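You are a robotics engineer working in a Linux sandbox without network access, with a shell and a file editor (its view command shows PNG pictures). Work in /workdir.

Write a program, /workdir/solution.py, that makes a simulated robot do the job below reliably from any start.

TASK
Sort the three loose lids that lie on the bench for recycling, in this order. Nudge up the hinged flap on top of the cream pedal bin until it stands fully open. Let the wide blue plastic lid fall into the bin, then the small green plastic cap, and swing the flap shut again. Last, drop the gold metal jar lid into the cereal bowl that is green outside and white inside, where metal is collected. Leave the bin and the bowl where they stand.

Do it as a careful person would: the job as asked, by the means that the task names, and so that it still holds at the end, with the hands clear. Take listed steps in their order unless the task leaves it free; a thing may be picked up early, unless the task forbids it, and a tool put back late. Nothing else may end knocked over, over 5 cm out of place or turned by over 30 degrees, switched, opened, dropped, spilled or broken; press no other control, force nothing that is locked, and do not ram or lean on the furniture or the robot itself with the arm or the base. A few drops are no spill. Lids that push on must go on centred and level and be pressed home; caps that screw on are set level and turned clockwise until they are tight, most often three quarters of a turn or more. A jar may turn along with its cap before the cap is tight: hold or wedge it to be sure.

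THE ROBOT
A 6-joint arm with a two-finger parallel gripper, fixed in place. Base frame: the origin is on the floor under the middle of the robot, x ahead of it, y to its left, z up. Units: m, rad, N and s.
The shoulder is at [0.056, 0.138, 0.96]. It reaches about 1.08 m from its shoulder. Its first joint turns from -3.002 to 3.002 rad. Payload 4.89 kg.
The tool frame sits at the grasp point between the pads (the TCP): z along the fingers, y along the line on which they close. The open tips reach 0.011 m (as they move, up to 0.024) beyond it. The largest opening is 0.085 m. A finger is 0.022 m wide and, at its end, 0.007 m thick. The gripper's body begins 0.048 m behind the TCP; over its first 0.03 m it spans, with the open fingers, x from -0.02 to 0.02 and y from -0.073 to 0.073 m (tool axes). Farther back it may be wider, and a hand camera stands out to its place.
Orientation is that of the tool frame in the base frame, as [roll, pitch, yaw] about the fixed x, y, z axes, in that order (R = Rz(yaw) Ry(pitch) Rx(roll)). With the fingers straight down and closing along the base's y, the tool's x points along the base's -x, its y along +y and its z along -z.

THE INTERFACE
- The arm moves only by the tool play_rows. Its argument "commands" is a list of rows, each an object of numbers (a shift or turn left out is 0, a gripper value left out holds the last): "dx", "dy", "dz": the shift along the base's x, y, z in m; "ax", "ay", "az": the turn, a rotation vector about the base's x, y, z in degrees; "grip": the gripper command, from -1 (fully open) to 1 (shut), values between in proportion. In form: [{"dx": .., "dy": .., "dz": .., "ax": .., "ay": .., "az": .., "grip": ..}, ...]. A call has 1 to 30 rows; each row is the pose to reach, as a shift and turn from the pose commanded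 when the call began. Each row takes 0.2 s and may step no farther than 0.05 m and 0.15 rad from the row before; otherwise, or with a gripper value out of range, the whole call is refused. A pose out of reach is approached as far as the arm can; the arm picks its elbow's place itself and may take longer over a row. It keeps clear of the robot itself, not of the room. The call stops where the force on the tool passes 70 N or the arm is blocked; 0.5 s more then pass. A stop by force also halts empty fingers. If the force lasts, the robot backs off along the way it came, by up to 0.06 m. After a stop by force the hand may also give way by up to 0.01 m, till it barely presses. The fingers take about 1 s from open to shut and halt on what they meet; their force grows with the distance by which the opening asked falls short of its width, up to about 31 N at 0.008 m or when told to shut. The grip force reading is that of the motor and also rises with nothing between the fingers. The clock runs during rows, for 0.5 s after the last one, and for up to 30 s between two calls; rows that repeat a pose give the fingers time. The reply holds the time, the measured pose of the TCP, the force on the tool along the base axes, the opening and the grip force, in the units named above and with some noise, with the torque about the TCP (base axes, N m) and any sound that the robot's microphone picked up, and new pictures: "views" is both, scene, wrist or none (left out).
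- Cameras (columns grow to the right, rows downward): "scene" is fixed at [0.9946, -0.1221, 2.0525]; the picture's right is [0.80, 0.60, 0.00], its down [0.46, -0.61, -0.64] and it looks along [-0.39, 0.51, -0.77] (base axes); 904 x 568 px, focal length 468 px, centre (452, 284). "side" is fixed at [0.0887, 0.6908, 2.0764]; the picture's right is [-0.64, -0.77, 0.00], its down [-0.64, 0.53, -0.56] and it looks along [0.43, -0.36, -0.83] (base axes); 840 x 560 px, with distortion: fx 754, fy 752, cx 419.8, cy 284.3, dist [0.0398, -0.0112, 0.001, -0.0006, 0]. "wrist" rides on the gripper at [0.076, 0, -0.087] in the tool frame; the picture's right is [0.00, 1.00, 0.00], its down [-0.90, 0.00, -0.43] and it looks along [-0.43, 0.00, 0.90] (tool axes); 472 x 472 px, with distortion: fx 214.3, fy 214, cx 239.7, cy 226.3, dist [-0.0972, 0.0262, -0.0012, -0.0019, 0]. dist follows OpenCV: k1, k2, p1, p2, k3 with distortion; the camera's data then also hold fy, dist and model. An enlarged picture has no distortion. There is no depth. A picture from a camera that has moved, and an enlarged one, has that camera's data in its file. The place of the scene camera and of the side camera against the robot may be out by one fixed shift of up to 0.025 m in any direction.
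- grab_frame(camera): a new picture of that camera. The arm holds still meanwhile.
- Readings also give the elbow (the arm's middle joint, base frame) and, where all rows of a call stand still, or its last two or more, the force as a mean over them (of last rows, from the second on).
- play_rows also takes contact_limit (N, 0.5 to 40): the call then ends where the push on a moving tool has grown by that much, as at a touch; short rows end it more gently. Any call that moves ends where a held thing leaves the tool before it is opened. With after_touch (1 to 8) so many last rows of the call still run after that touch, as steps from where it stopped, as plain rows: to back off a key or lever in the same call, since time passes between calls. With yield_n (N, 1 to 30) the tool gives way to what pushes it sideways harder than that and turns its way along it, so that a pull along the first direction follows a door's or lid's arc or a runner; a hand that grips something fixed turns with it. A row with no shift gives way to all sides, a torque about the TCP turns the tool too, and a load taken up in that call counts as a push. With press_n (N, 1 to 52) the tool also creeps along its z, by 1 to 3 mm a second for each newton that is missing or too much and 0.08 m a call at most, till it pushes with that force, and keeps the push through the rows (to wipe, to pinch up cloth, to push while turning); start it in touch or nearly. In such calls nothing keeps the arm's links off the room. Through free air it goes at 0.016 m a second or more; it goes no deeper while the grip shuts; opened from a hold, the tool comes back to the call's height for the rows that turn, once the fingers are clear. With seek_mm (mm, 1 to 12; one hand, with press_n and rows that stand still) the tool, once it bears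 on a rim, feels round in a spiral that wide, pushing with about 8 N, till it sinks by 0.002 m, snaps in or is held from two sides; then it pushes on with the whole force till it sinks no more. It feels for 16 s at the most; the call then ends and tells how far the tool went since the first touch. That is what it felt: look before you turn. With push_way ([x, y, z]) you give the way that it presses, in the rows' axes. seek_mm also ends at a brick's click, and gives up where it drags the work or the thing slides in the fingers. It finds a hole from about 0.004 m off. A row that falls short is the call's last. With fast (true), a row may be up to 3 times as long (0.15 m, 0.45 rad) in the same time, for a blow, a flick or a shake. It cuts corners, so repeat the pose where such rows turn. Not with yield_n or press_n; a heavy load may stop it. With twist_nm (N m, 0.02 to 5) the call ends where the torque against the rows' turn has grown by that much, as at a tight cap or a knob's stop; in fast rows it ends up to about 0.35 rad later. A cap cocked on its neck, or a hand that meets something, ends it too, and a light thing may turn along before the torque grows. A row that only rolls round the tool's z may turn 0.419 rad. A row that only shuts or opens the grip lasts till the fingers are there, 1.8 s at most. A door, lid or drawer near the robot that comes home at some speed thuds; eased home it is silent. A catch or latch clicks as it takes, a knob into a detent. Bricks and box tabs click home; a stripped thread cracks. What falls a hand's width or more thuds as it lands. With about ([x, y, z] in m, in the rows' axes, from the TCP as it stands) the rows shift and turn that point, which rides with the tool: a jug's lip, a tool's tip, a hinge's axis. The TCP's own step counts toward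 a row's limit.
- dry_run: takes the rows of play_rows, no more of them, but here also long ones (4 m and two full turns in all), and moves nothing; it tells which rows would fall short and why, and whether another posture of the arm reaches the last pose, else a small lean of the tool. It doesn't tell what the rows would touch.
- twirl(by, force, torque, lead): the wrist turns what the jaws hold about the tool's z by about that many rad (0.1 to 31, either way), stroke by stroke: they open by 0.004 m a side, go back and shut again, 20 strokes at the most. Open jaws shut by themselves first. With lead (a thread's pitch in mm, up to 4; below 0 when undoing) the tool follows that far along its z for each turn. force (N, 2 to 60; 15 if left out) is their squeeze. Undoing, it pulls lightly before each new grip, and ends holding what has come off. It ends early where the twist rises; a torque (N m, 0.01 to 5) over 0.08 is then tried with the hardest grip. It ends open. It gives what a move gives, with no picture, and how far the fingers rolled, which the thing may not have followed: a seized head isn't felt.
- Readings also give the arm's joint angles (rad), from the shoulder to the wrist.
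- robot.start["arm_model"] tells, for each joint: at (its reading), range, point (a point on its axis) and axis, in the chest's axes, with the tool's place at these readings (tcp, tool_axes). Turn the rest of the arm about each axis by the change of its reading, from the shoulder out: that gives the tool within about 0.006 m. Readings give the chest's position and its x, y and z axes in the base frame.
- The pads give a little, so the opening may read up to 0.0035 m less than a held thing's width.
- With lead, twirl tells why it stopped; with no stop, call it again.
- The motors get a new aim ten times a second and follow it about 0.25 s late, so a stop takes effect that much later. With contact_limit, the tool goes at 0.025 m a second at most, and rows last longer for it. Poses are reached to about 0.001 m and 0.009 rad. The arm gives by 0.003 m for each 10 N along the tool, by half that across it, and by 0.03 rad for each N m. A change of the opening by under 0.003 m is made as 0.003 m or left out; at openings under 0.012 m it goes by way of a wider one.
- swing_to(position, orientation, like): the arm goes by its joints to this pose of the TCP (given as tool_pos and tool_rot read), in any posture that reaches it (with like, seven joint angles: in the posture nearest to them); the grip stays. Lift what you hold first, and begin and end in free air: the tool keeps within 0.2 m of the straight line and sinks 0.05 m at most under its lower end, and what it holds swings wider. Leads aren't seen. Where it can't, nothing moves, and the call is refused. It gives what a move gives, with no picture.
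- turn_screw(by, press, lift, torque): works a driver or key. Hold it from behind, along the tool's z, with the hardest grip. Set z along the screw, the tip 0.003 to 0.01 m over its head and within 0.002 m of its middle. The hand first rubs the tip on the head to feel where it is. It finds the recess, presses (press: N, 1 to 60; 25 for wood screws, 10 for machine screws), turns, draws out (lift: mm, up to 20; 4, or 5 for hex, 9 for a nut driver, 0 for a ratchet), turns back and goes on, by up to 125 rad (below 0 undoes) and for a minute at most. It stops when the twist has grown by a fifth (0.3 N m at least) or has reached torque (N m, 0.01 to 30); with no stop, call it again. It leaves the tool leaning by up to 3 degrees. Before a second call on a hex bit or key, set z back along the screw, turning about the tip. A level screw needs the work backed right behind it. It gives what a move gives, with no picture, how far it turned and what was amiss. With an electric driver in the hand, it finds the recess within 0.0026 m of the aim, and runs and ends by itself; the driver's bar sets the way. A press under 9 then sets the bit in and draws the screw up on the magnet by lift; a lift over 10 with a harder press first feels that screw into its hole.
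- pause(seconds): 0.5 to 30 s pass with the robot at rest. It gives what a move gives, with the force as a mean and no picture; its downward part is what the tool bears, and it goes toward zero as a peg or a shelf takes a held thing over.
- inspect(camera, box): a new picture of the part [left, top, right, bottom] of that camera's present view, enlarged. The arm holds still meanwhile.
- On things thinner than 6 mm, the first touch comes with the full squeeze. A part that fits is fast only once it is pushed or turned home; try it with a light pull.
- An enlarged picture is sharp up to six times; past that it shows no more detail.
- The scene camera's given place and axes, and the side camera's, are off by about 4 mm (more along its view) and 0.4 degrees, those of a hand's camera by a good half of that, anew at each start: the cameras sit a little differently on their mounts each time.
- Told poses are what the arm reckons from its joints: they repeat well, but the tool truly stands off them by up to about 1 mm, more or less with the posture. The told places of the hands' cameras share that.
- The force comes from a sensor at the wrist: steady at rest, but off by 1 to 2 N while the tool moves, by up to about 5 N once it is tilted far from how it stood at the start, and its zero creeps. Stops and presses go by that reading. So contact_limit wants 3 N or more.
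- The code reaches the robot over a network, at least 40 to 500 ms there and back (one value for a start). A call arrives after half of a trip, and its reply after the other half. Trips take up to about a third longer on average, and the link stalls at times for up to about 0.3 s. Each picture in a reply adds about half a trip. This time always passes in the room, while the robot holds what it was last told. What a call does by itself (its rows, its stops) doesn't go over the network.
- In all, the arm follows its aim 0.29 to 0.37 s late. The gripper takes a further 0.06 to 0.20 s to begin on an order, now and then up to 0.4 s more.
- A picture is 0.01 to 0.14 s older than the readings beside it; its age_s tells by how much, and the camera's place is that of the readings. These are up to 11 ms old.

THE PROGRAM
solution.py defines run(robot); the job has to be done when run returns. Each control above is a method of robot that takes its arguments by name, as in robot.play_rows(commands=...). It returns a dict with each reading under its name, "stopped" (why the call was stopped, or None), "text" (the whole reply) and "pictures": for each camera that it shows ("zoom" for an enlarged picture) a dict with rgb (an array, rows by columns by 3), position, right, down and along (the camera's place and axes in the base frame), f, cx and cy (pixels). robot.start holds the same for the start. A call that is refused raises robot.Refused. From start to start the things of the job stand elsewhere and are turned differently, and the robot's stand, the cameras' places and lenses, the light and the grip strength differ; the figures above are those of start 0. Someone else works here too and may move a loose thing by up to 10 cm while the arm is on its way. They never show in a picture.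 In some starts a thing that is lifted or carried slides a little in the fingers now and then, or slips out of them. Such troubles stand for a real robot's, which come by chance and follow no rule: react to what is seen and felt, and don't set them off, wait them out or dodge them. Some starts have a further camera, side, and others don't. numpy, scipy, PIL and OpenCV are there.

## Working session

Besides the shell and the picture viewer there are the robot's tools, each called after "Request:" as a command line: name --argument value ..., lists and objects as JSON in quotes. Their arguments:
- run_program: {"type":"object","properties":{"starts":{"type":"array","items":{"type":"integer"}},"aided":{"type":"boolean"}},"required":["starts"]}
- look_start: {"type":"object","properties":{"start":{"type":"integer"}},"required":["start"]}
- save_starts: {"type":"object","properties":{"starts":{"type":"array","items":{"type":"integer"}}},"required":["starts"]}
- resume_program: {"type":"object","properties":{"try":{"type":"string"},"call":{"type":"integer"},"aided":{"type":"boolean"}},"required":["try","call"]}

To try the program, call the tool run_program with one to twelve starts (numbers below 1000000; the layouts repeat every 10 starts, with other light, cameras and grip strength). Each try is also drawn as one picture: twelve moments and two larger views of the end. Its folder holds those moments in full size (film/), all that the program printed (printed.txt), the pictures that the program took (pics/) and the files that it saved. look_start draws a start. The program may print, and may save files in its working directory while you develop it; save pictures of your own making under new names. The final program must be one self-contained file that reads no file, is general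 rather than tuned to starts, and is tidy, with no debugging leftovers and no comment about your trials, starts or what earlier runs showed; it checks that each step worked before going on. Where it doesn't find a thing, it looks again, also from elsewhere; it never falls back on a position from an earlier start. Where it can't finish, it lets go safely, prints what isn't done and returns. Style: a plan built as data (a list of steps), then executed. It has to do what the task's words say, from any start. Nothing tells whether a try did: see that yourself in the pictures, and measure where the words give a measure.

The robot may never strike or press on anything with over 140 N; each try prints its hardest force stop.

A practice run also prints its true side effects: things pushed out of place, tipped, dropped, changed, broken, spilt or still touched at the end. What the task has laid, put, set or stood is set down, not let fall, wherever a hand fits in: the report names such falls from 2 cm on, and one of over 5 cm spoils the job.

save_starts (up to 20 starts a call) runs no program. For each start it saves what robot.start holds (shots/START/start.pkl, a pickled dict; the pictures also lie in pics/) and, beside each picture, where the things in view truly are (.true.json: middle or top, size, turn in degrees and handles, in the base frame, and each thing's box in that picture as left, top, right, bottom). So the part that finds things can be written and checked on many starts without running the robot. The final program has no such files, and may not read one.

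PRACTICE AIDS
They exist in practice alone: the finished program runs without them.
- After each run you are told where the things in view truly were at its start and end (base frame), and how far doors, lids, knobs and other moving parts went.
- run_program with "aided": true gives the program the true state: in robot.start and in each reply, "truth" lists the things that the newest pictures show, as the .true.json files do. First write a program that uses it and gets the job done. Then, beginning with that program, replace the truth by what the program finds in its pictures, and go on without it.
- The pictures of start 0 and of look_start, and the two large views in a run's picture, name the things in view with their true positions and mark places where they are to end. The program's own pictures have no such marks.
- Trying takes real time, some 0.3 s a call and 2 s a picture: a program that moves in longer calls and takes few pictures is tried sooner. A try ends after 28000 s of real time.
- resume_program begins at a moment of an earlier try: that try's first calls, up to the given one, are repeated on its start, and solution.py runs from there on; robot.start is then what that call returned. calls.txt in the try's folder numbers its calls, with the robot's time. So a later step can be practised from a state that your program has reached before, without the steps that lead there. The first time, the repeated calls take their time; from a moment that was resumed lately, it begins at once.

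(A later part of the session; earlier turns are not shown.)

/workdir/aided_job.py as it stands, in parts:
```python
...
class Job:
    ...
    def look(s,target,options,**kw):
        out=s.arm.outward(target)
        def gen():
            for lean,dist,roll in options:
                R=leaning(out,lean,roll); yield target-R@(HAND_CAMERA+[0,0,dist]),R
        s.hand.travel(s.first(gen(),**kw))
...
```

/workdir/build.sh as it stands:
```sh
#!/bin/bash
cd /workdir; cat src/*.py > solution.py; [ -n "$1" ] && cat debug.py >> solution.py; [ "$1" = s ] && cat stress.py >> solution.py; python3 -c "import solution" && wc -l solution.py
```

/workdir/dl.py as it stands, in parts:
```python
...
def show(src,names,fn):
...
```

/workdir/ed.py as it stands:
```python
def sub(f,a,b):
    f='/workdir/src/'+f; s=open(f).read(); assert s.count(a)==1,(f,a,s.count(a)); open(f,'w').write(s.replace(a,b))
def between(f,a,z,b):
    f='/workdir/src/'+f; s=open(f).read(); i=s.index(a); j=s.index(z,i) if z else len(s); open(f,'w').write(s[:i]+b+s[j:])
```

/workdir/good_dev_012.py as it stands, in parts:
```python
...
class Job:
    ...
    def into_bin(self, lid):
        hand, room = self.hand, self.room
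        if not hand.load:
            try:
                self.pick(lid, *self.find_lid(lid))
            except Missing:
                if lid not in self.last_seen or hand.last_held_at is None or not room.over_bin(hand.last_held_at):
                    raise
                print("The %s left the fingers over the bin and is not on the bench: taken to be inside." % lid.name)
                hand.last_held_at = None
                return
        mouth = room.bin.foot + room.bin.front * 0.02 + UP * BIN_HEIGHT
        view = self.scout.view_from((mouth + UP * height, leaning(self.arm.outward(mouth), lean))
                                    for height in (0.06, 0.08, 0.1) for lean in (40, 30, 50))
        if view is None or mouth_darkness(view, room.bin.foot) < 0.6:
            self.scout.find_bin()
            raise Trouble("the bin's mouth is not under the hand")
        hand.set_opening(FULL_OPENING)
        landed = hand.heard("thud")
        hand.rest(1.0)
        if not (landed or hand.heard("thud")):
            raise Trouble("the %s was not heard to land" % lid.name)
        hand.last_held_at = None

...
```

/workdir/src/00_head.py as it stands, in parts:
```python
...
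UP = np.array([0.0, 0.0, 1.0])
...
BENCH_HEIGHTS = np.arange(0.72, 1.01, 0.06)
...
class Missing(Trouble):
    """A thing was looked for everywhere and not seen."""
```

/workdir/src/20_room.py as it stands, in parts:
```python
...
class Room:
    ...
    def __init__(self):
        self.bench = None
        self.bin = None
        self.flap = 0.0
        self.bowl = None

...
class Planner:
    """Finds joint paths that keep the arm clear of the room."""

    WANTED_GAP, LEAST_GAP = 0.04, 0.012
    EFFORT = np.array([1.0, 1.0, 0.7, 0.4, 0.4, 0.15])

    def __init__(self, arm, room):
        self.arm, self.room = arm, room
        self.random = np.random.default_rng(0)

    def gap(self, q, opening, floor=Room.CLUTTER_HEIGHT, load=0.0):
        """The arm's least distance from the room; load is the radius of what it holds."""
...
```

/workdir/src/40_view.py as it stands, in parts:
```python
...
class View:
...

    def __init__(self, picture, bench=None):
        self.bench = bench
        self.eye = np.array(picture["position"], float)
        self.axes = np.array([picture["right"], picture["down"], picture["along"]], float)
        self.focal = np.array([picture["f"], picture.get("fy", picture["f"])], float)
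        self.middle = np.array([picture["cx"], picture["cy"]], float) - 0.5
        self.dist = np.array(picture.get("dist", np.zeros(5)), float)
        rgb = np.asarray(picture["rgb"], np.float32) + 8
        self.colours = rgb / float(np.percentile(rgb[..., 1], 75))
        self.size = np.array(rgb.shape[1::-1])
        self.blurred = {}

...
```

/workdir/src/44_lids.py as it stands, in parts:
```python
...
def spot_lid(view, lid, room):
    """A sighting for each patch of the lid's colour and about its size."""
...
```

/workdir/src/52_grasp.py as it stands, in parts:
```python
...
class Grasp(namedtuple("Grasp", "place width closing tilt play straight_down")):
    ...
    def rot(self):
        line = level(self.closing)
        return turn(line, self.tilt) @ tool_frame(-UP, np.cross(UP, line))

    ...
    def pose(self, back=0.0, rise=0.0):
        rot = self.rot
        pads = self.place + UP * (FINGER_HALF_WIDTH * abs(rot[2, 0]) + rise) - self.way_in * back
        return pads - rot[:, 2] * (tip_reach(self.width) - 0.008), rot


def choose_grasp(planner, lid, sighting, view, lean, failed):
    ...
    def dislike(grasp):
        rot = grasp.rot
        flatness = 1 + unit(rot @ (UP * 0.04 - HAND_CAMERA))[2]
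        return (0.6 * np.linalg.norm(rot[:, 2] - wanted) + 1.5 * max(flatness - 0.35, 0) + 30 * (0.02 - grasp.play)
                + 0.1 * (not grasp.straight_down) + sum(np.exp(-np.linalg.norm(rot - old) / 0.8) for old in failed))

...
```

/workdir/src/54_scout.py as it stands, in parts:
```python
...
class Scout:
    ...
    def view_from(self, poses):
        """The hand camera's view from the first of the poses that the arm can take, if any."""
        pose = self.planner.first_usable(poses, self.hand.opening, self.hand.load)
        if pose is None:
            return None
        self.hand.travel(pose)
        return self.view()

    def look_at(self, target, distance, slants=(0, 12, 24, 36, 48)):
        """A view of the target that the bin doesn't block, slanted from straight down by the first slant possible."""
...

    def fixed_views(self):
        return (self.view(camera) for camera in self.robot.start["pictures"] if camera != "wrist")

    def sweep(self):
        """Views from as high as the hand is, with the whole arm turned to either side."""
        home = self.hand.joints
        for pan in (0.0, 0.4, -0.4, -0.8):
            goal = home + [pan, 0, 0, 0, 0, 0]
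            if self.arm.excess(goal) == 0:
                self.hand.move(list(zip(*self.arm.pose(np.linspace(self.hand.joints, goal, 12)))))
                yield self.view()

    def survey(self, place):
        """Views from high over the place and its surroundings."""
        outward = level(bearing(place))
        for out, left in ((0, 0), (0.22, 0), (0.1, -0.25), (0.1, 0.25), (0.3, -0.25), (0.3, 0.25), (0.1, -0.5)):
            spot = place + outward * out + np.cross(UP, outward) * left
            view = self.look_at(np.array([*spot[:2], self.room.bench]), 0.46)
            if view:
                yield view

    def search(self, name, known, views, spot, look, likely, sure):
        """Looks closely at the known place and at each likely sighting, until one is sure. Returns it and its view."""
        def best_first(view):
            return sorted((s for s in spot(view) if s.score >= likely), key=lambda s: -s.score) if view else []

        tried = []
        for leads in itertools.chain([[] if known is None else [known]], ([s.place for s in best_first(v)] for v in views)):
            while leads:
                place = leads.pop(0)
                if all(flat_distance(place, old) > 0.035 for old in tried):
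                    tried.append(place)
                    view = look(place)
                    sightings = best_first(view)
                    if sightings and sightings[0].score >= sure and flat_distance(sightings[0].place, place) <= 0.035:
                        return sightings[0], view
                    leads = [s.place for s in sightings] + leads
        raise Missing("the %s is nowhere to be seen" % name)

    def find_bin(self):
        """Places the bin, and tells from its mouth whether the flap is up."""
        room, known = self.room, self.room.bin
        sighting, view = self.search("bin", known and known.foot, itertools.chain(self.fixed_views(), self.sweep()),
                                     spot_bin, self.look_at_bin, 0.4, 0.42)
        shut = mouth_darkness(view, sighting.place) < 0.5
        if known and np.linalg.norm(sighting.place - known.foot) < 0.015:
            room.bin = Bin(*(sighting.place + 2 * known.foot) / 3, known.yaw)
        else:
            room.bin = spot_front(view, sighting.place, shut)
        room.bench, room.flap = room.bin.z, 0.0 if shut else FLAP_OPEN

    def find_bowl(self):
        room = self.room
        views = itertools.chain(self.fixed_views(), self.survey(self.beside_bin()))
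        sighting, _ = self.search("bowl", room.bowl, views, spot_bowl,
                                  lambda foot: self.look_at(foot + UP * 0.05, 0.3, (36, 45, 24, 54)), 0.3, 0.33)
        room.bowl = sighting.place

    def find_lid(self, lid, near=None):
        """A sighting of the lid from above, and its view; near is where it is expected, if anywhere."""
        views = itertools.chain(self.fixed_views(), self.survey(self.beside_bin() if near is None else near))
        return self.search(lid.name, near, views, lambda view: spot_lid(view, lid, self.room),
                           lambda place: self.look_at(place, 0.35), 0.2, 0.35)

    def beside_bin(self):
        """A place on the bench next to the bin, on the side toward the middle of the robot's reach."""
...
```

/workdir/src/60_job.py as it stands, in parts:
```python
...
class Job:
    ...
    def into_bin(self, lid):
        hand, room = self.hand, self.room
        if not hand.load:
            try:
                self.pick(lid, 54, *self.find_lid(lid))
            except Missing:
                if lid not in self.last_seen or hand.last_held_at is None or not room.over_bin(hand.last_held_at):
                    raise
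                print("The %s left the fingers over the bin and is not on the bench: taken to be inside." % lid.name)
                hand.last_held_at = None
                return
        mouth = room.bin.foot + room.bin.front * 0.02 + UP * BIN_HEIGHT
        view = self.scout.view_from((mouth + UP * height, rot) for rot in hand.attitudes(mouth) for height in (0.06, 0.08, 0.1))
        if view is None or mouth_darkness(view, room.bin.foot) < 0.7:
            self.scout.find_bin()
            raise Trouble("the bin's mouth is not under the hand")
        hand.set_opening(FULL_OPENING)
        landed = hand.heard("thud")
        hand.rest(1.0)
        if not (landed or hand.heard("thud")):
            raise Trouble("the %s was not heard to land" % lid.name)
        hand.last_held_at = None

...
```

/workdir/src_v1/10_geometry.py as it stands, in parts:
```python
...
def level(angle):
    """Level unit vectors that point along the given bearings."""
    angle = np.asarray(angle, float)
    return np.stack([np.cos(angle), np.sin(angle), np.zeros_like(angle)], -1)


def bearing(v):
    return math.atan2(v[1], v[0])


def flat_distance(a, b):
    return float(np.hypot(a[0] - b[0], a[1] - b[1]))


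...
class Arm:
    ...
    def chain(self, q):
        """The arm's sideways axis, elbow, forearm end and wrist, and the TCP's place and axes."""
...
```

View /workdir/v/a.png

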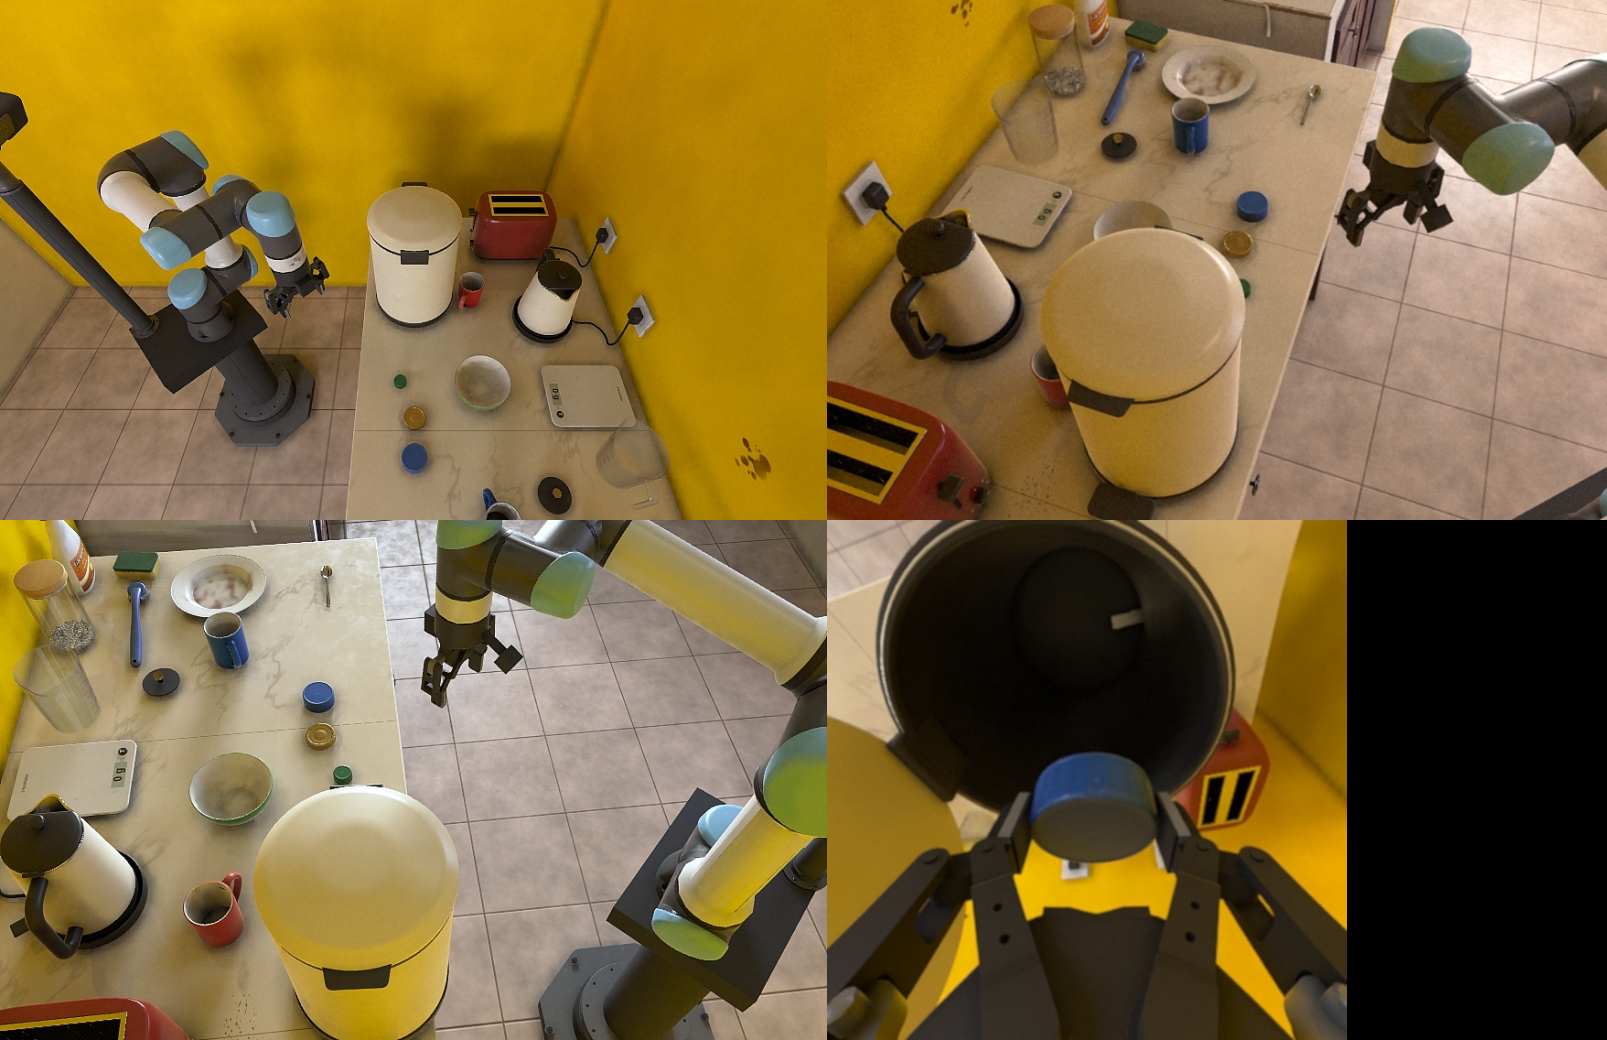

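```bash
cd /workdir; cp -r src src_v2; python3 - <<'E'
from ed import *
sub('52_grasp.py','return (0.6 * np.linalg.norm(rot[:, 2] - wanted)','return (np.linalg.norm(rot[:, 2] - wanted)')
sub('60_job.py','room.bin.foot) < 0.7:','room.bin.foot) < 0.6:')
sub('20_room.py','        self.bench = None\n','        self.bench = BENCH_HEIGHTS[0]  # until the bin is found\n')
sub('20_room.py','WANTED_GAP, LEAST_GAP = 0.04, 0.012','WANTED_GAP, LEAST_GAP = 0.04, 0.02')
sub('40_view.py','def __init__(self, picture, bench=None):','def __init__(self, picture, bench):')
between('54_scout.py','    def fixed_views(self):','    def find_bin(self):','''    def sweep(self):
        """Views from as high as the hand is, with the whole arm turned to either side."""
        home = self.hand.joints
        return (self.view_from([self.arm.pose(home + [pan, 0, 0, 0, 0, 0])]) for pan in (-0.4, 0.4, -0.8, 0.8))

    def survey(self, place):
        """Views from high over the place and its surroundings."""
        outward = level(bearing(place))
        for out, left in ((0, 0), (0.22, 0), (0.1, -0.25), (0.1, 0.25), (0.3, -0.25), (0.3, 0.25), (0.1, -0.5)):
            spot = place + outward * out + np.cross(UP, outward) * left
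            yield self.look_at(np.array([*spot[:2], self.room.bench]), 0.46)

    def search(self, name, known, further_views, spot, look, likely, sure):
        """Looks closely at the known place, then at what any camera shows now, then at what the further views show.

        Returns the first sighting that is sure, and its view.
        """
        def best_first(*views):
            return sorted((s for view in views if view for s in spot(view) if s.score >= likely), key=lambda s: -s.score)

        def batches():
            yield [] if known is None else [known]
            yield [s.place for s in best_first(*map(self.view, self.robot.start["pictures"]))]
            for view in further_views():
                yield [s.place for s in best_first(view)]

        tried = []
        for leads in batches():
            while leads:
                place = leads.pop(0)
                if all(flat_distance(place, old) > 0.035 for old in tried):
                    tried.append(place)
                    view = look(place)
                    sightings = best_first(view)
                    if sightings and sightings[0].score >= sure and flat_distance(sightings[0].place, place) <= 0.035:
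                        return sightings[0], view
                    leads = [s.place for s in sightings] + leads
        raise Missing("the %s is nowhere to be seen" % name)

''')
sub('54_scout.py','''known and known.foot, itertools.chain(self.fixed_views(), self.sweep()),
                                     spot_bin, self.look_at_bin, 0.4, 0.42)''','''known and known.foot, self.sweep, spot_bin, self.look_at_bin, 0.4, 0.42)''')
between('54_scout.py','    def find_bowl(self):',None,'''    def find_bowl(self):
        room = self.room
        sighting, _ = self.search("bowl", room.bowl, lambda: self.survey(room.bin.foot), spot_bowl,
                                  lambda foot: self.look_at(foot + UP * 0.05, 0.3, (36, 45, 24, 54)), 0.3, 0.33)
        room.bowl = sighting.place

    def find_lid(self, lid, near=None):
        """A sighting of the lid from above, and its view; near is where it is expected, if anywhere."""
        middle = (self.room.bin.foot + self.room.bowl) / 2 if near is None else near
        return self.search(lid.name, near, lambda: self.survey(middle), lambda view: spot_lid(view, lid, self.room),
                           lambda place: self.look_at(place, 0.35), 0.2, 0.35)


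''')
E
python3 tc.py
```

```text
s0_scene | t54 q6 -2.9 h0.08 tilt0 top0.69 side-3,5 gap37 0.1+0.3s | t54 q6 2.8 h0.06 tilt0 top0.69 side-3,8 gap33 0.1+0.3s | t-18 q6 -0.0 h0.06 tilt8 top0.31 side-0,2 gap63 0.1+0.3s
s1_scene | t54 q6 -2.9 h0.08 tilt0 top0.69 side-6,6 gap30 0.1+0.3s | t54 q6 2.9 h0.06 tilt0 top0.68 side-0,2 gap33 0.1+0.3s | t-18 q6 0.0 h0.05 tilt0 top0.26 side-2,0 gap27 0.1+0.3s
s2_scene | t54 q6 2.9 h0.08 tilt0 top0.69 side-0,9 gap32 0.1+0.3s | t54 q6 2.9 h0.06 tilt0 top0.68 side-3,5 gap33 0.1+0.3s | t-18 q6 0.0 h0.06 tilt8 top0.28 side-2,0 gap57 0.1+0.3s
s3_scene | t54 q6 -2.9 h0.08 tilt0 top0.69 side-0,2 gap36 0.1+0.3s | t54 q6 2.8 h0.06 tilt0 top0.69 side-5,3 gap33 0.1+0.3s | t-18 q6 -0.0 h0.05 tilt0 top0.26 side-0,1 gap69 0.1+0.3s
s4_scene | t54 q6 -2.9 h0.08 tilt0 top0.69 side-0,20 gap32 0.1+0.3s | t54 q6 3.0 h0.06 tilt0 top0.68 side-1,2 gap33 0.1+0.3s | t-18 q6 -0.1 h0.05 tilt0 top0.24 side-2,1 gap28 0.1+0.3s
s5_scene | t54 q6 2.9 h0.08 tilt0 top0.69 side-2,5 gap36 0.1+0.4s | t54 q6 2.9 h0.06 tilt0 top0.68 side-2,7 gap33 0.1+0.3s | t-18 q6 0.0 h0.05 tilt0 top0.25 side-1,0 gap70 0.1+0.3s
s6_scene | t54 q6 2.9 h0.08 tilt0 top0.43 side-1,1 gap42 0.1+0.3s | t54 q6 -2.9 h0.06 tilt0 top0.42 side-1,2 gap33 0.1+0.3s | t-18 q6 0.0 h0.06 tilt16 top0.24 side0,1 gap63 0.1+0.3s
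s7_scene | t54 q6 -2.9 h0.08 tilt0 top0.69 side-3,5 gap37 0.1+0.3s | t54 q6 2.8 h0.06 tilt0 top0.69 side-3,8 gap33 0.1+0.3s | t-18 q6 -0.0 h0.06 tilt8 top0.29 side-1,0 gap70 0.1+0.3s
s8_scene | t54 q6 2.9 h0.08 tilt0 top0.44 side-1,-0 gap42 0.1+0.3s | t54 q6 2.9 h0.06 tilt0 top0.43 side-2,0 gap33 0.1+0.3s | t-18 q6 0.0 h0.06 tilt16 top0.29 side-1,0 gap66 0.1+0.3s
s9_scene | t54 q6 2.9 h0.08 tilt0 top0.69 side-0,2 gap37 0.1+0.3s | t54 q6 2.9 h0.06 tilt0 top0.69 side-7,11 gap33 0.1+0.3s | t-18 q6 0.0 h0.05 tilt0 top0.31 side-0,1 gap70 0.1+0.3s
```

```bash
cd /workdir; ./build.sh d
```

```text
1235 solution.py
```

Request:
run_program --starts '[40,41,42,43,44,45,46,47,48,49]'

```text
start 40: the program ran to its end; ended at 285 s after 134 calls; force stops 0; side effects: none; picture: runs/016_start40/film.png
truly, at the start (base frame, m): pedal bin lid middle [0.48, 0.482, 1.263], turned to -0.0 degrees (shut 0.0, open 94.0); lid middle [0.834, 0.127, 0.913], turned -45.0 degrees; pedal bin middle [0.481, 0.481, 1.072], turned -135.0 degrees; lid middle [0.665, 0.24, 0.909], turned -45.0 degrees; lid middle [0.764, 0.198, 0.907], turned -45.0 degrees; cereal bowl middle [0.938, 0.351, 0.934], turned 68.0 degrees
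truly, at the end (base frame, m): pedal bin lid middle [0.479, 0.48, 1.263], turned to -0.0 degrees (shut 0.0, open 94.0); pedal bin middle [0.48, 0.479, 1.072], turned -134.0 degrees; lid middle [0.94, 0.351, 0.915], turned -36.0 degrees; cereal bowl middle [0.938, 0.351, 0.934], turned 68.0 degrees; kitchen scale tare button middle [1.032, 0.473, 0.919], slid to -0.0 (shut 0.0, open 0.002); mug middle [1.054, 0.163, 0.947], turned 155.0 degrees; sink stopper middle [1.124, 0.304, 0.917], turned -45.0 degrees; kettle lid middle [0.823, 0.704, 1.115], turned to -0.0 degrees (shut 0.0, open 82.0); kitchen scale middle [1.054, 0.573, 0.909], turned -45.0 degrees; measuring jug middle [1.209, 0.46, 0.972], turned -45.0 degrees; kettle middle [0.804, 0.724, 1.014], turned 135.0 degrees
truly, parts that move: pedal bin lid turns from 0 (shut) to 94 (open) degrees: -0 at the start, -0 to 94 on the way, -0 at the end; kitchen scale tare button slides from 0 (shut) to 2 (open) mm: -0 at the start, -0 to -0 on the way, -0 at the end; kettle lid turns from 0 (shut) to 82 (open) degrees: -0 at the start, -0 to -0 on the way, -0 at the end; pedal turns from 0 (shut) to 6 (open) degrees: -0 at the start, -0 to -0 on the way, -0 at the end; toaster browning dial turns from 0 (shut) to 250 (open) degrees: 100 at the start, 100 to 100 on the way, 100 at the end; toaster cancel button slides from 0 (shut) to 2 (open) mm: -0 at the start, -0 to -0 on the way, -0 at the end; toaster lever slides from 0 (shut) to 76 (open) mm: -0 at the start, -0 to -0 on the way, -0 at the end; cutlery drawer slides from 0 (shut) to 380 (open) mm: 0.1 at the start, 0.1 to 0.1 on the way, 0.1 at the end
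All steps are done.

start 41: the program ran to its end; ended at 293 s after 142 calls; force stops 0; side effects: none; picture: runs/016_start41/film.png
truly, at the start (base frame, m): pedal bin lid middle [0.623, -0.268, 1.263], turned to -0.0 degrees (shut 0.0, open 94.0); lid middle [0.269, -0.622, 0.913], turned -135.0 degrees; pedal bin middle [0.622, -0.269, 1.072], turned 135.0 degrees; lid middle [0.382, -0.453, 0.909], turned -135.0 degrees; lid middle [0.339, -0.552, 0.907], turned -135.0 degrees; cereal bowl middle [0.61, -0.578, 0.934], turned 126.0 degrees; pedal middle [0.728, -0.163, 0.939], turned to -0.0 degrees (shut 0.0, open 6.0)
truly, at the end (base frame, m): pedal bin lid middle [0.623, -0.268, 1.263], turned to -0.0 degrees (shut 0.0, open 94.0); pedal bin middle [0.622, -0.269, 1.072], turned 135.0 degrees; lid middle [0.61, -0.58, 0.915], turned -110.0 degrees; cereal bowl middle [0.61, -0.578, 0.934], turned 126.0 degrees; kettle lid middle [0.845, -0.611, 1.115], turned to -0.0 degrees (shut 0.0, open 82.0); kitchen scale tare button middle [0.614, -0.82, 0.919], slid to -0.0 (shut 0.0, open 0.002); mug middle [0.721, -0.41, 0.947], turned -165.0 degrees; kettle middle [0.865, -0.591, 1.014], turned 45.0 degrees; kitchen scale middle [0.714, -0.841, 0.909], turned -135.0 degrees; kettle base middle [0.843, -0.614, 0.911], turned 45.0 degrees; sink stopper middle [0.445, -0.912, 0.917], turned -135.0 degrees; mug middle [0.304, -0.841, 0.947], turned 65.0 degrees; measuring jug middle [0.601, -0.997, 0.972], turned -135.0 degrees; kettle base plug middle [0.925, -0.826, 1.06], turned -135.0 degrees
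truly, parts that move: pedal bin lid turns from 0 (shut) to 94 (open) degrees: -0 at the start, -0 to 94 on the way, -0 at the end; pedal turns from 0 (shut) to 6 (open) degrees: -0 at the start, -0 to -0 on the way, -0 at the end; kettle lid turns from 0 (shut) to 82 (open) degrees: -0 at the start, -0 to -0 on the way, -0 at the end; kitchen scale tare button slides from 0 (shut) to 2 (open) mm: -0 at the start, -0 to -0 on the way, -0 at the end; kettle switch turns from 0 (shut) to 14 (open) degrees: 0 at the start, 0 to 0 on the way, 0 at the end; towel drawer slides from 0 (shut) to 380 (open) mm: 0 at the start, 0 to 0 on the way, 0 at the end; toaster browning dial turns from 0 (shut) to 250 (open) degrees: 100 at the start, 100 to 100 on the way, 100 at the end; toaster cancel button slides from 0 (shut) to 2 (open) mm: -0 at the start, -0 to -0 on the way, -0 at the end
Trying to drop the gold lid into the bowl: the gold lid did not come up with the hand.
All steps are done.

start 42: the program ran to its end; ended at 271 s after 134 calls; force stops 0; side effects: none; picture: runs/016_start42/film.png
truly, at the start (base frame, m): pedal bin lid middle [0.515, 0.517, 1.263], turned to -0.0 degrees (shut 0.0, open 94.0); lid middle [0.87, 0.163, 0.913], turned -45.0 degrees; pedal bin middle [0.516, 0.516, 1.072], turned -135.0 degrees; lid middle [0.7, 0.276, 0.909], turned -45.0 degrees; lid middle [0.799, 0.233, 0.907], turned -45.0 degrees; cereal bowl middle [0.873, 0.416, 0.934], turned 59.0 degrees
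truly, at the end (base frame, m): pedal bin lid middle [0.515, 0.517, 1.263], turned to -0.0 degrees (shut 0.0, open 94.0); pedal bin middle [0.516, 0.516, 1.072], turned -135.0 degrees; lid middle [0.877, 0.417, 0.915], turned -33.0 degrees; cereal bowl middle [0.873, 0.416, 0.934], turned 59.0 degrees; mug middle [1.089, 0.198, 0.947], turned 155.0 degrees; kitchen scale tare button middle [1.067, 0.508, 0.919], slid to -0.0 (shut 0.0, open 0.002); sink stopper middle [1.16, 0.339, 0.917], turned -45.0 degrees; mug middle [0.658, 0.615, 0.947], turned -75.0 degrees; kettle lid middle [0.858, 0.739, 1.115], turned to -0.0 degrees (shut 0.0, open 82.0)
truly, parts that move: pedal bin lid turns from 0 (shut) to 94 (open) degrees: -0 at the start, -0 to 94 on the way, -0 at the end; kettle lid turns from 0 (shut) to 82 (open) degrees: -0 at the start, -0 to -0 on the way, -0 at the end; kitchen scale tare button slides from 0 (shut) to 2 (open) mm: -0 at the start, -0 to -0 on the way, -0 at the end; pedal turns from 0 (shut) to 6 (open) degrees: -0 at the start, -0 to -0 on the way, -0 at the end; toaster browning dial turns from 0 (shut) to 250 (open) degrees: 100 at the start, 100 to 100 on the way, 100 at the end; toaster cancel button slides from 0 (shut) to 2 (open) mm: -0 at the start, -0 to -0 on the way, -0 at the end; toaster lever slides from 0 (shut) to 76 (open) mm: -0 at the start, -0 to -0 on the way, -0 at the end; cutlery drawer slides from 0 (shut) to 380 (open) mm: 0.1 at the start, 0.1 to 0.1 on the way, 0.1 at the end
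All steps are done.

start 43: the program ran to its end; ended at 273 s after 128 calls; force stops 0; side effects: none; picture: runs/016_start43/film.png
truly, at the start (base frame, m): pedal bin lid middle [0.674, 0.132, 1.263], turned to -0.0 degrees (shut 0.0, open 94.0); lid middle [0.73, -0.35, 0.913], turned -90.0 degrees; pedal bin middle [0.674, 0.131, 1.072], turned 176.0 degrees; lid middle [0.69, -0.15, 0.909], turned -90.0 degrees; lid middle [0.73, -0.25, 0.907], turned -90.0 degrees; cereal bowl middle [0.927, -0.249, 0.934], turned 66.0 degrees; pedal middle [0.684, 0.281, 0.939], turned to -0.0 degrees (shut 0.0, open 6.0)
truly, at the end (base frame, m): pedal bin lid middle [0.674, 0.132, 1.263], turned to -0.0 degrees (shut 0.0, open 94.0); pedal bin middle [0.674, 0.131, 1.072], turned 176.0 degrees; lid middle [0.929, -0.252, 0.915], turned -80.0 degrees; cereal bowl middle [0.927, -0.249, 0.934], turned 66.0 degrees; mug middle [0.91, -0.48, 0.947], turned 110.0 degrees; sink stopper middle [1.06, -0.43, 0.917], turned -90.0 degrees; kitchen scale tare button middle [1.114, -0.245, 0.919], slid to -0.0 (shut 0.0, open 0.002); measuring jug middle [1.23, -0.38, 0.972], turned -90.0 degrees; kitchen scale middle [1.2, -0.19, 0.909], turned -90.0 degrees
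truly, parts that move: pedal bin lid turns from 0 (shut) to 94 (open) degrees: -0 at the start, -0 to 94 on the way, -0 at the end; pedal turns from 0 (shut) to 6 (open) degrees: -0 at the start, -0 to -0 on the way, -0 at the end; kitchen scale tare button slides from 0 (shut) to 2 (open) mm: -0 at the start, -0 to -0 on the way, -0 at the end; kettle lid turns from 0 (shut) to 82 (open) degrees: -0 at the start, -0 to -0 on the way, -0 at the end; toaster browning dial turns from 0 (shut) to 250 (open) degrees: 100 at the start, 100 to 100 on the way, 100 at the end; toaster cancel button slides from 0 (shut) to 2 (open) mm: -0 at the start, -0 to -0 on the way, -0 at the end
All steps are done.

start 44: the program ran to its end; ended at 306 s after 133 calls; force stops 0; side effects: none; picture: runs/016_start44/film.png
truly, at the start (base frame, m): pedal bin lid middle [0.515, 0.446, 1.263], turned to -0.0 degrees (shut 0.0, open 94.0); lid middle [0.87, 0.092, 0.913], turned -45.0 degrees; pedal bin middle [0.516, 0.445, 1.072], turned -135.0 degrees; lid middle [0.7, 0.205, 0.909], turned -45.0 degrees; lid middle [0.799, 0.163, 0.907], turned -45.0 degrees; cereal bowl middle [0.81, 0.347, 0.934], turned -143.0 degrees
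truly, at the end (base frame, m): pedal bin lid middle [0.515, 0.446, 1.263], turned to -0.0 degrees (shut 0.0, open 94.0); pedal bin middle [0.516, 0.445, 1.072], turned -135.0 degrees; lid middle [0.813, 0.347, 0.915], turned -32.0 degrees; cereal bowl middle [0.81, 0.347, 0.934], turned -143.0 degrees; kitchen scale tare button middle [1.067, 0.438, 0.919], slid to -0.0 (shut 0.0, open 0.002); mug middle [1.089, 0.127, 0.947], turned 155.0 degrees; kettle lid middle [0.858, 0.668, 1.115], turned to -0.0 degrees (shut 0.0, open 82.0); mug middle [0.658, 0.544, 0.947], turned -75.0 degrees; sink stopper middle [1.16, 0.269, 0.917], turned -45.0 degrees; kitchen scale middle [1.089, 0.537, 0.909], turned -45.0 degrees; kettle middle [0.839, 0.688, 1.014], turned 135.0 degrees
truly, parts that move: pedal bin lid turns from 0 (shut) to 94 (open) degrees: -0 at the start, -0 to 94 on the way, -0 at the end; kettle lid turns from 0 (shut) to 82 (open) degrees: -0 at the start, -0 to -0 on the way, -0 at the end; kitchen scale tare button slides from 0 (shut) to 2 (open) mm: -0 at the start, -0 to -0 on the way, -0 at the end; pedal turns from 0 (shut) to 6 (open) degrees: -0 at the start, -0 to -0 on the way, -0 at the end; towel drawer slides from 0 (shut) to 380 (open) mm: 0 at the start, 0 to 0 on the way, 0 at the end; toaster browning dial turns from 0 (shut) to 250 (open) degrees: 100 at the start, 100 to 100 on the way, 100 at the end; toaster cancel button slides from 0 (shut) to 2 (open) mm: -0 at the start, -0 to -0 on the way, -0 at the end; toaster lever slides from 0 (shut) to 76 (open) mm: -0 at the start, -0 to -0 on the way, -0 at the end
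All steps are done.

start 45: the program ran to its end; ended at 308 s after 144 calls; force stops 0; side effects: none; picture: runs/016_start45/film.png
truly, at the start (base frame, m): pedal bin lid middle [0.404, 0.533, 1.263], turned to -0.0 degrees (shut 0.0, open 94.0); lid middle [0.87, 0.163, 0.913], turned -45.0 degrees; pedal bin middle [0.405, 0.532, 1.072], turned -138.0 degrees; lid middle [0.7, 0.276, 0.909], turned -45.0 degrees; lid middle [0.799, 0.233, 0.907], turned -45.0 degrees; cereal bowl middle [0.81, 0.447, 0.934], turned 88.0 degrees
truly, at the end (base frame, m): pedal bin lid middle [0.404, 0.533, 1.263], turned to -0.0 degrees (shut 0.0, open 94.0); pedal bin middle [0.405, 0.532, 1.072], turned -138.0 degrees; lid middle [0.813, 0.444, 0.915], turned -30.0 degrees; cereal bowl middle [0.81, 0.447, 0.934], turned 88.0 degrees; mug middle [0.658, 0.615, 0.947], turned -75.0 degrees; kettle lid middle [0.858, 0.739, 1.115], turned to -0.0 degrees (shut 0.0, open 82.0); kitchen scale tare button middle [1.067, 0.508, 0.919], slid to -0.0 (shut 0.0, open 0.002); mug middle [1.089, 0.198, 0.947], turned 155.0 degrees
truly, parts that move: pedal bin lid turns from 0 (shut) to 94 (open) degrees: -0 at the start, -0 to 94 on the way, -0 at the end; kettle lid turns from 0 (shut) to 82 (open) degrees: -0 at the start, -0 to -0 on the way, -0 at the end; kitchen scale tare button slides from 0 (shut) to 2 (open) mm: -0 at the start, -0 to -0 on the way, -0 at the end; pedal turns from 0 (shut) to 6 (open) degrees: -0 at the start, -0 to -0 on the way, -0 at the end; toaster browning dial turns from 0 (shut) to 250 (open) degrees: 100 at the start, 100 to 100 on the way, 100 at the end; toaster cancel button slides from 0 (shut) to 2 (open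) mm: -0 at the start, -0 to -0 on the way, -0 at the end; cutlery drawer slides from 0 (shut) to 380 (open) mm: 0.1 at the start, 0.1 to 0.1 on the way, 0.1 at the end; towel drawer slides from 0 (shut) to 380 (open) mm: 0 at the start, 0 to 0 on the way, 0 at the end
Trying to let the green cap fall into the bin: it slipped out of the fingers.
All steps are done.

start 46: the program ran to its end; ended at 258 s after 120 calls; force stops 0; side effects: none; picture: runs/016_start46/film.png
truly, at the start (base frame, m): pedal bin lid middle [0.672, 0.05, 1.263], turned to -0.0 degrees (shut 0.0, open 94.0); lid middle [0.73, -0.5, 0.913], turned -90.0 degrees; pedal bin middle [0.672, 0.051, 1.072], turned -10.0 degrees; lid middle [0.69, -0.3, 0.909], turned -90.0 degrees; lid middle [0.73, -0.4, 0.907], turned -90.0 degrees; cereal bowl middle [0.938, -0.405, 0.934], turned -43.0 degrees; pedal middle [0.646, -0.097, 0.939], turned to -0.0 degrees (shut 0.0, open 6.0)
truly, at the end (base frame, m): pedal bin lid middle [0.672, 0.05, 1.263], turned to -0.0 degrees (shut 0.0, open 94.0); pedal bin middle [0.672, 0.051, 1.072], turned -10.0 degrees; lid middle [0.941, -0.406, 0.915], turned -77.0 degrees; cereal bowl middle [0.938, -0.405, 0.934], turned -43.0 degrees; mug middle [0.91, -0.63, 0.947], turned 110.0 degrees; kitchen scale tare button middle [1.114, -0.395, 0.919], slid to -0.0 (shut 0.0, open 0.002); sink stopper middle [1.06, -0.58, 0.917], turned -90.0 degrees; measuring jug middle [1.23, -0.53, 0.972], turned -90.0 degrees; kitchen scale middle [1.2, -0.34, 0.909], turned -90.0 degrees; kettle lid middle [1.129, -0.085, 1.115], turned to -0.0 degrees (shut 0.0, open 82.0)
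truly, parts that move: pedal bin lid turns from 0 (shut) to 94 (open) degrees: -0 at the start, -0 to 94 on the way, -0 at the end; pedal turns from 0 (shut) to 6 (open) degrees: -0 at the start, -0 to -0 on the way, -0 at the end; kitchen scale tare button slides from 0 (shut) to 2 (open) mm: -0 at the start, -0 to -0 on the way, -0 at the end; kettle lid turns from 0 (shut) to 82 (open) degrees: -0 at the start, -0 to -0 on the way, -0 at the end
All steps are done.

start 47: the program ran to its end; ended at 314 s after 151 calls; force stops 0; side effects: none; picture: runs/016_start47/film.png
truly, at the start (base frame, m): pedal bin lid middle [0.48, 0.482, 1.263], turned to -0.0 degrees (shut 0.0, open 94.0); lid middle [0.834, 0.127, 0.913], turned -45.0 degrees; pedal bin middle [0.481, 0.481, 1.072], turned -135.0 degrees; lid middle [0.665, 0.24, 0.909], turned -45.0 degrees; lid middle [0.764, 0.198, 0.907], turned -45.0 degrees; cereal bowl middle [0.905, 0.362, 0.934], turned -122.0 degrees
truly, at the end (base frame, m): pedal bin lid middle [0.48, 0.482, 1.263], turned to -0.0 degrees (shut 0.0, open 94.0); pedal bin middle [0.481, 0.481, 1.072], turned -135.0 degrees; lid middle [0.909, 0.364, 0.915], turned -35.0 degrees; cereal bowl middle [0.905, 0.362, 0.934], turned -122.0 degrees; mug middle [1.054, 0.163, 0.947], turned 155.0 degrees; kitchen scale tare button middle [1.032, 0.473, 0.919], slid to -0.0 (shut 0.0, open 0.002); sink stopper middle [1.124, 0.304, 0.917], turned -45.0 degrees; kitchen scale middle [1.054, 0.573, 0.909], turned -45.0 degrees; measuring jug middle [1.209, 0.46, 0.972], turned -45.0 degrees; kettle lid middle [0.823, 0.704, 1.115], turned to -0.0 degrees (shut 0.0, open 82.0)
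truly, parts that move: pedal bin lid turns from 0 (shut) to 94 (open) degrees: -0 at the start, -0 to 94 on the way, -0 at the end; kitchen scale tare button slides from 0 (shut) to 2 (open) mm: -0 at the start, -0 to -0 on the way, -0 at the end; kettle lid turns from 0 (shut) to 82 (open) degrees: -0 at the start, -0 to -0 on the way, -0 at the end; pedal turns from 0 (shut) to 6 (open) degrees: -0 at the start, -0 to -0 on the way, -0 at the end; toaster browning dial turns from 0 (shut) to 250 (open) degrees: 100 at the start, 100 to 100 on the way, 100 at the end; toaster cancel button slides from 0 (shut) to 2 (open) mm: -0 at the start, -0 to -0 on the way, -0 at the end; toaster lever slides from 0 (shut) to 76 (open) mm: -0 at the start, -0 to -0 on the way, -0 at the end; cutlery drawer slides from 0 (shut) to 380 (open) mm: 0.1 at the start, 0.1 to 0.1 on the way, 0.1 at the end
Trying to let the blue lid fall into the bin: it slipped out of the fingers.
All steps are done.

start 48: the program ran to its end; ended at 264 s after 119 calls; force stops 0; side effects: none; picture: runs/016_start48/film.png
truly, at the start (base frame, m): pedal bin lid middle [0.438, 0.499, 1.263], turned to -0.0 degrees (shut 0.0, open 94.0); lid middle [0.87, 0.163, 0.913], turned -45.0 degrees; pedal bin middle [0.438, 0.5, 1.072], turned 47.0 degrees; lid middle [0.7, 0.276, 0.909], turned -45.0 degrees; lid middle [0.799, 0.233, 0.907], turned -45.0 degrees; cereal bowl middle [0.908, 0.447, 0.934], turned 86.0 degrees; pedal middle [0.547, 0.398, 0.939], turned to -0.0 degrees (shut 0.0, open 6.0)
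truly, at the end (base frame, m): pedal bin lid middle [0.437, 0.498, 1.263], turned to -0.0 degrees (shut 0.0, open 94.0); pedal bin middle [0.436, 0.499, 1.072], turned 46.0 degrees; lid middle [0.911, 0.448, 0.915], turned -31.0 degrees; cereal bowl middle [0.908, 0.447, 0.934], turned 86.0 degrees; kitchen scale tare button middle [1.067, 0.508, 0.919], slid to -0.0 (shut 0.0, open 0.002); mug middle [1.089, 0.198, 0.947], turned 155.0 degrees; kettle lid middle [0.858, 0.739, 1.115], turned to -0.0 degrees (shut 0.0, open 82.0); sink stopper middle [1.16, 0.339, 0.917], turned -45.0 degrees; kitchen scale middle [1.089, 0.608, 0.909], turned -45.0 degrees; mug middle [0.658, 0.615, 0.947], turned -75.0 degrees; pedal middle [0.543, 0.394, 0.939], turned to -0.0 degrees (shut 0.0, open 6.0); kettle middle [0.839, 0.759, 1.014], turned 135.0 degrees; measuring jug middle [1.245, 0.495, 0.972], turned -45.0 degrees; kettle base middle [0.861, 0.737, 0.911], turned 135.0 degrees
truly, parts that move: pedal bin lid turns from 0 (shut) to 94 (open) degrees: -0 at the start, -0 to 94 on the way, -0 at the end; pedal turns from 0 (shut) to 6 (open) degrees: -0 at the start, -0 to -0 on the way, -0 at the end; kettle lid turns from 0 (shut) to 82 (open) degrees: -0 at the start, -0 to -0 on the way, -0 at the end; kitchen scale tare button slides from 0 (shut) to 2 (open) mm: -0 at the start, -0 to -0 on the way, -0 at the end; cutlery drawer slides from 0 (shut) to 380 (open) mm: 0.1 at the start, 0.1 to 0.1 on the way, 0.1 at the end; kettle switch turns from 0 (shut) to 14 (open) degrees: 0 at the start, 0 to 0 on the way, 0 at the end
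All steps are done.

start 49: the program ran to its end; ended at 321 s after 134 calls; force stops 0; side effects: none; picture: runs/016_start49/film.png
truly, at the start (base frame, m): pedal bin lid middle [0.445, 0.517, 1.263], turned to -0.0 degrees (shut 0.0, open 94.0); lid middle [0.799, 0.163, 0.913], turned -45.0 degrees; pedal bin middle [0.445, 0.516, 1.072], turned -135.0 degrees; lid middle [0.629, 0.276, 0.909], turned -45.0 degrees; lid middle [0.728, 0.233, 0.907], turned -45.0 degrees; cereal bowl middle [0.849, 0.438, 0.934], turned 42.0 degrees
truly, at the end (base frame, m): pedal bin lid middle [0.445, 0.517, 1.263], turned to -0.0 degrees (shut 0.0, open 94.0); pedal bin middle [0.445, 0.516, 1.072], turned -135.0 degrees; lid middle [0.854, 0.442, 0.917], turned -32.0 degrees; cereal bowl middle [0.849, 0.438, 0.934], turned 42.0 degrees; kitchen scale tare button middle [0.996, 0.508, 0.919], slid to -0.0 (shut 0.0, open 0.002); mug middle [1.018, 0.198, 0.947], turned 155.0 degrees; sink stopper middle [1.089, 0.339, 0.917], turned -45.0 degrees; kettle lid middle [0.788, 0.739, 1.115], turned to -0.0 degrees (shut 0.0, open 82.0); kitchen scale middle [1.018, 0.608, 0.909], turned -45.0 degrees; mug middle [0.587, 0.615, 0.947], turned -75.0 degrees; measuring jug middle [1.174, 0.495, 0.972], turned -45.0 degrees; kettle middle [0.768, 0.759, 1.014], turned 135.0 degrees
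truly, parts that move: pedal bin lid turns from 0 (shut) to 94 (open) degrees: -0 at the start, -0 to 94 on the way, -0 at the end; kitchen scale tare button slides from 0 (shut) to 2 (open) mm: -0 at the start, -0 to -0 on the way, -0 at the end; kettle lid turns from 0 (shut) to 82 (open) degrees: -0 at the start, -0 to -0 on the way, -0 at the end; pedal turns from 0 (shut) to 6 (open) degrees: -0 at the start, -0 to -0 on the way, -0 at the end; toaster browning dial turns from 0 (shut) to 250 (open) degrees: 100 at the start, 100 to 100 on the way, 100 at the end; toaster cancel button slides from 0 (shut) to 2 (open) mm: -0 at the start, -0 to -0 on the way, -0 at the end; toaster lever slides from 0 (shut) to 76 (open) mm: -0 at the start, -0 to -0 on the way, -0 at the end; cutlery drawer slides from 0 (shut) to 380 (open) mm: 0.1 at the start, 0.1 to 0.1 on the way, 0.1 at the end
All steps are done.
```

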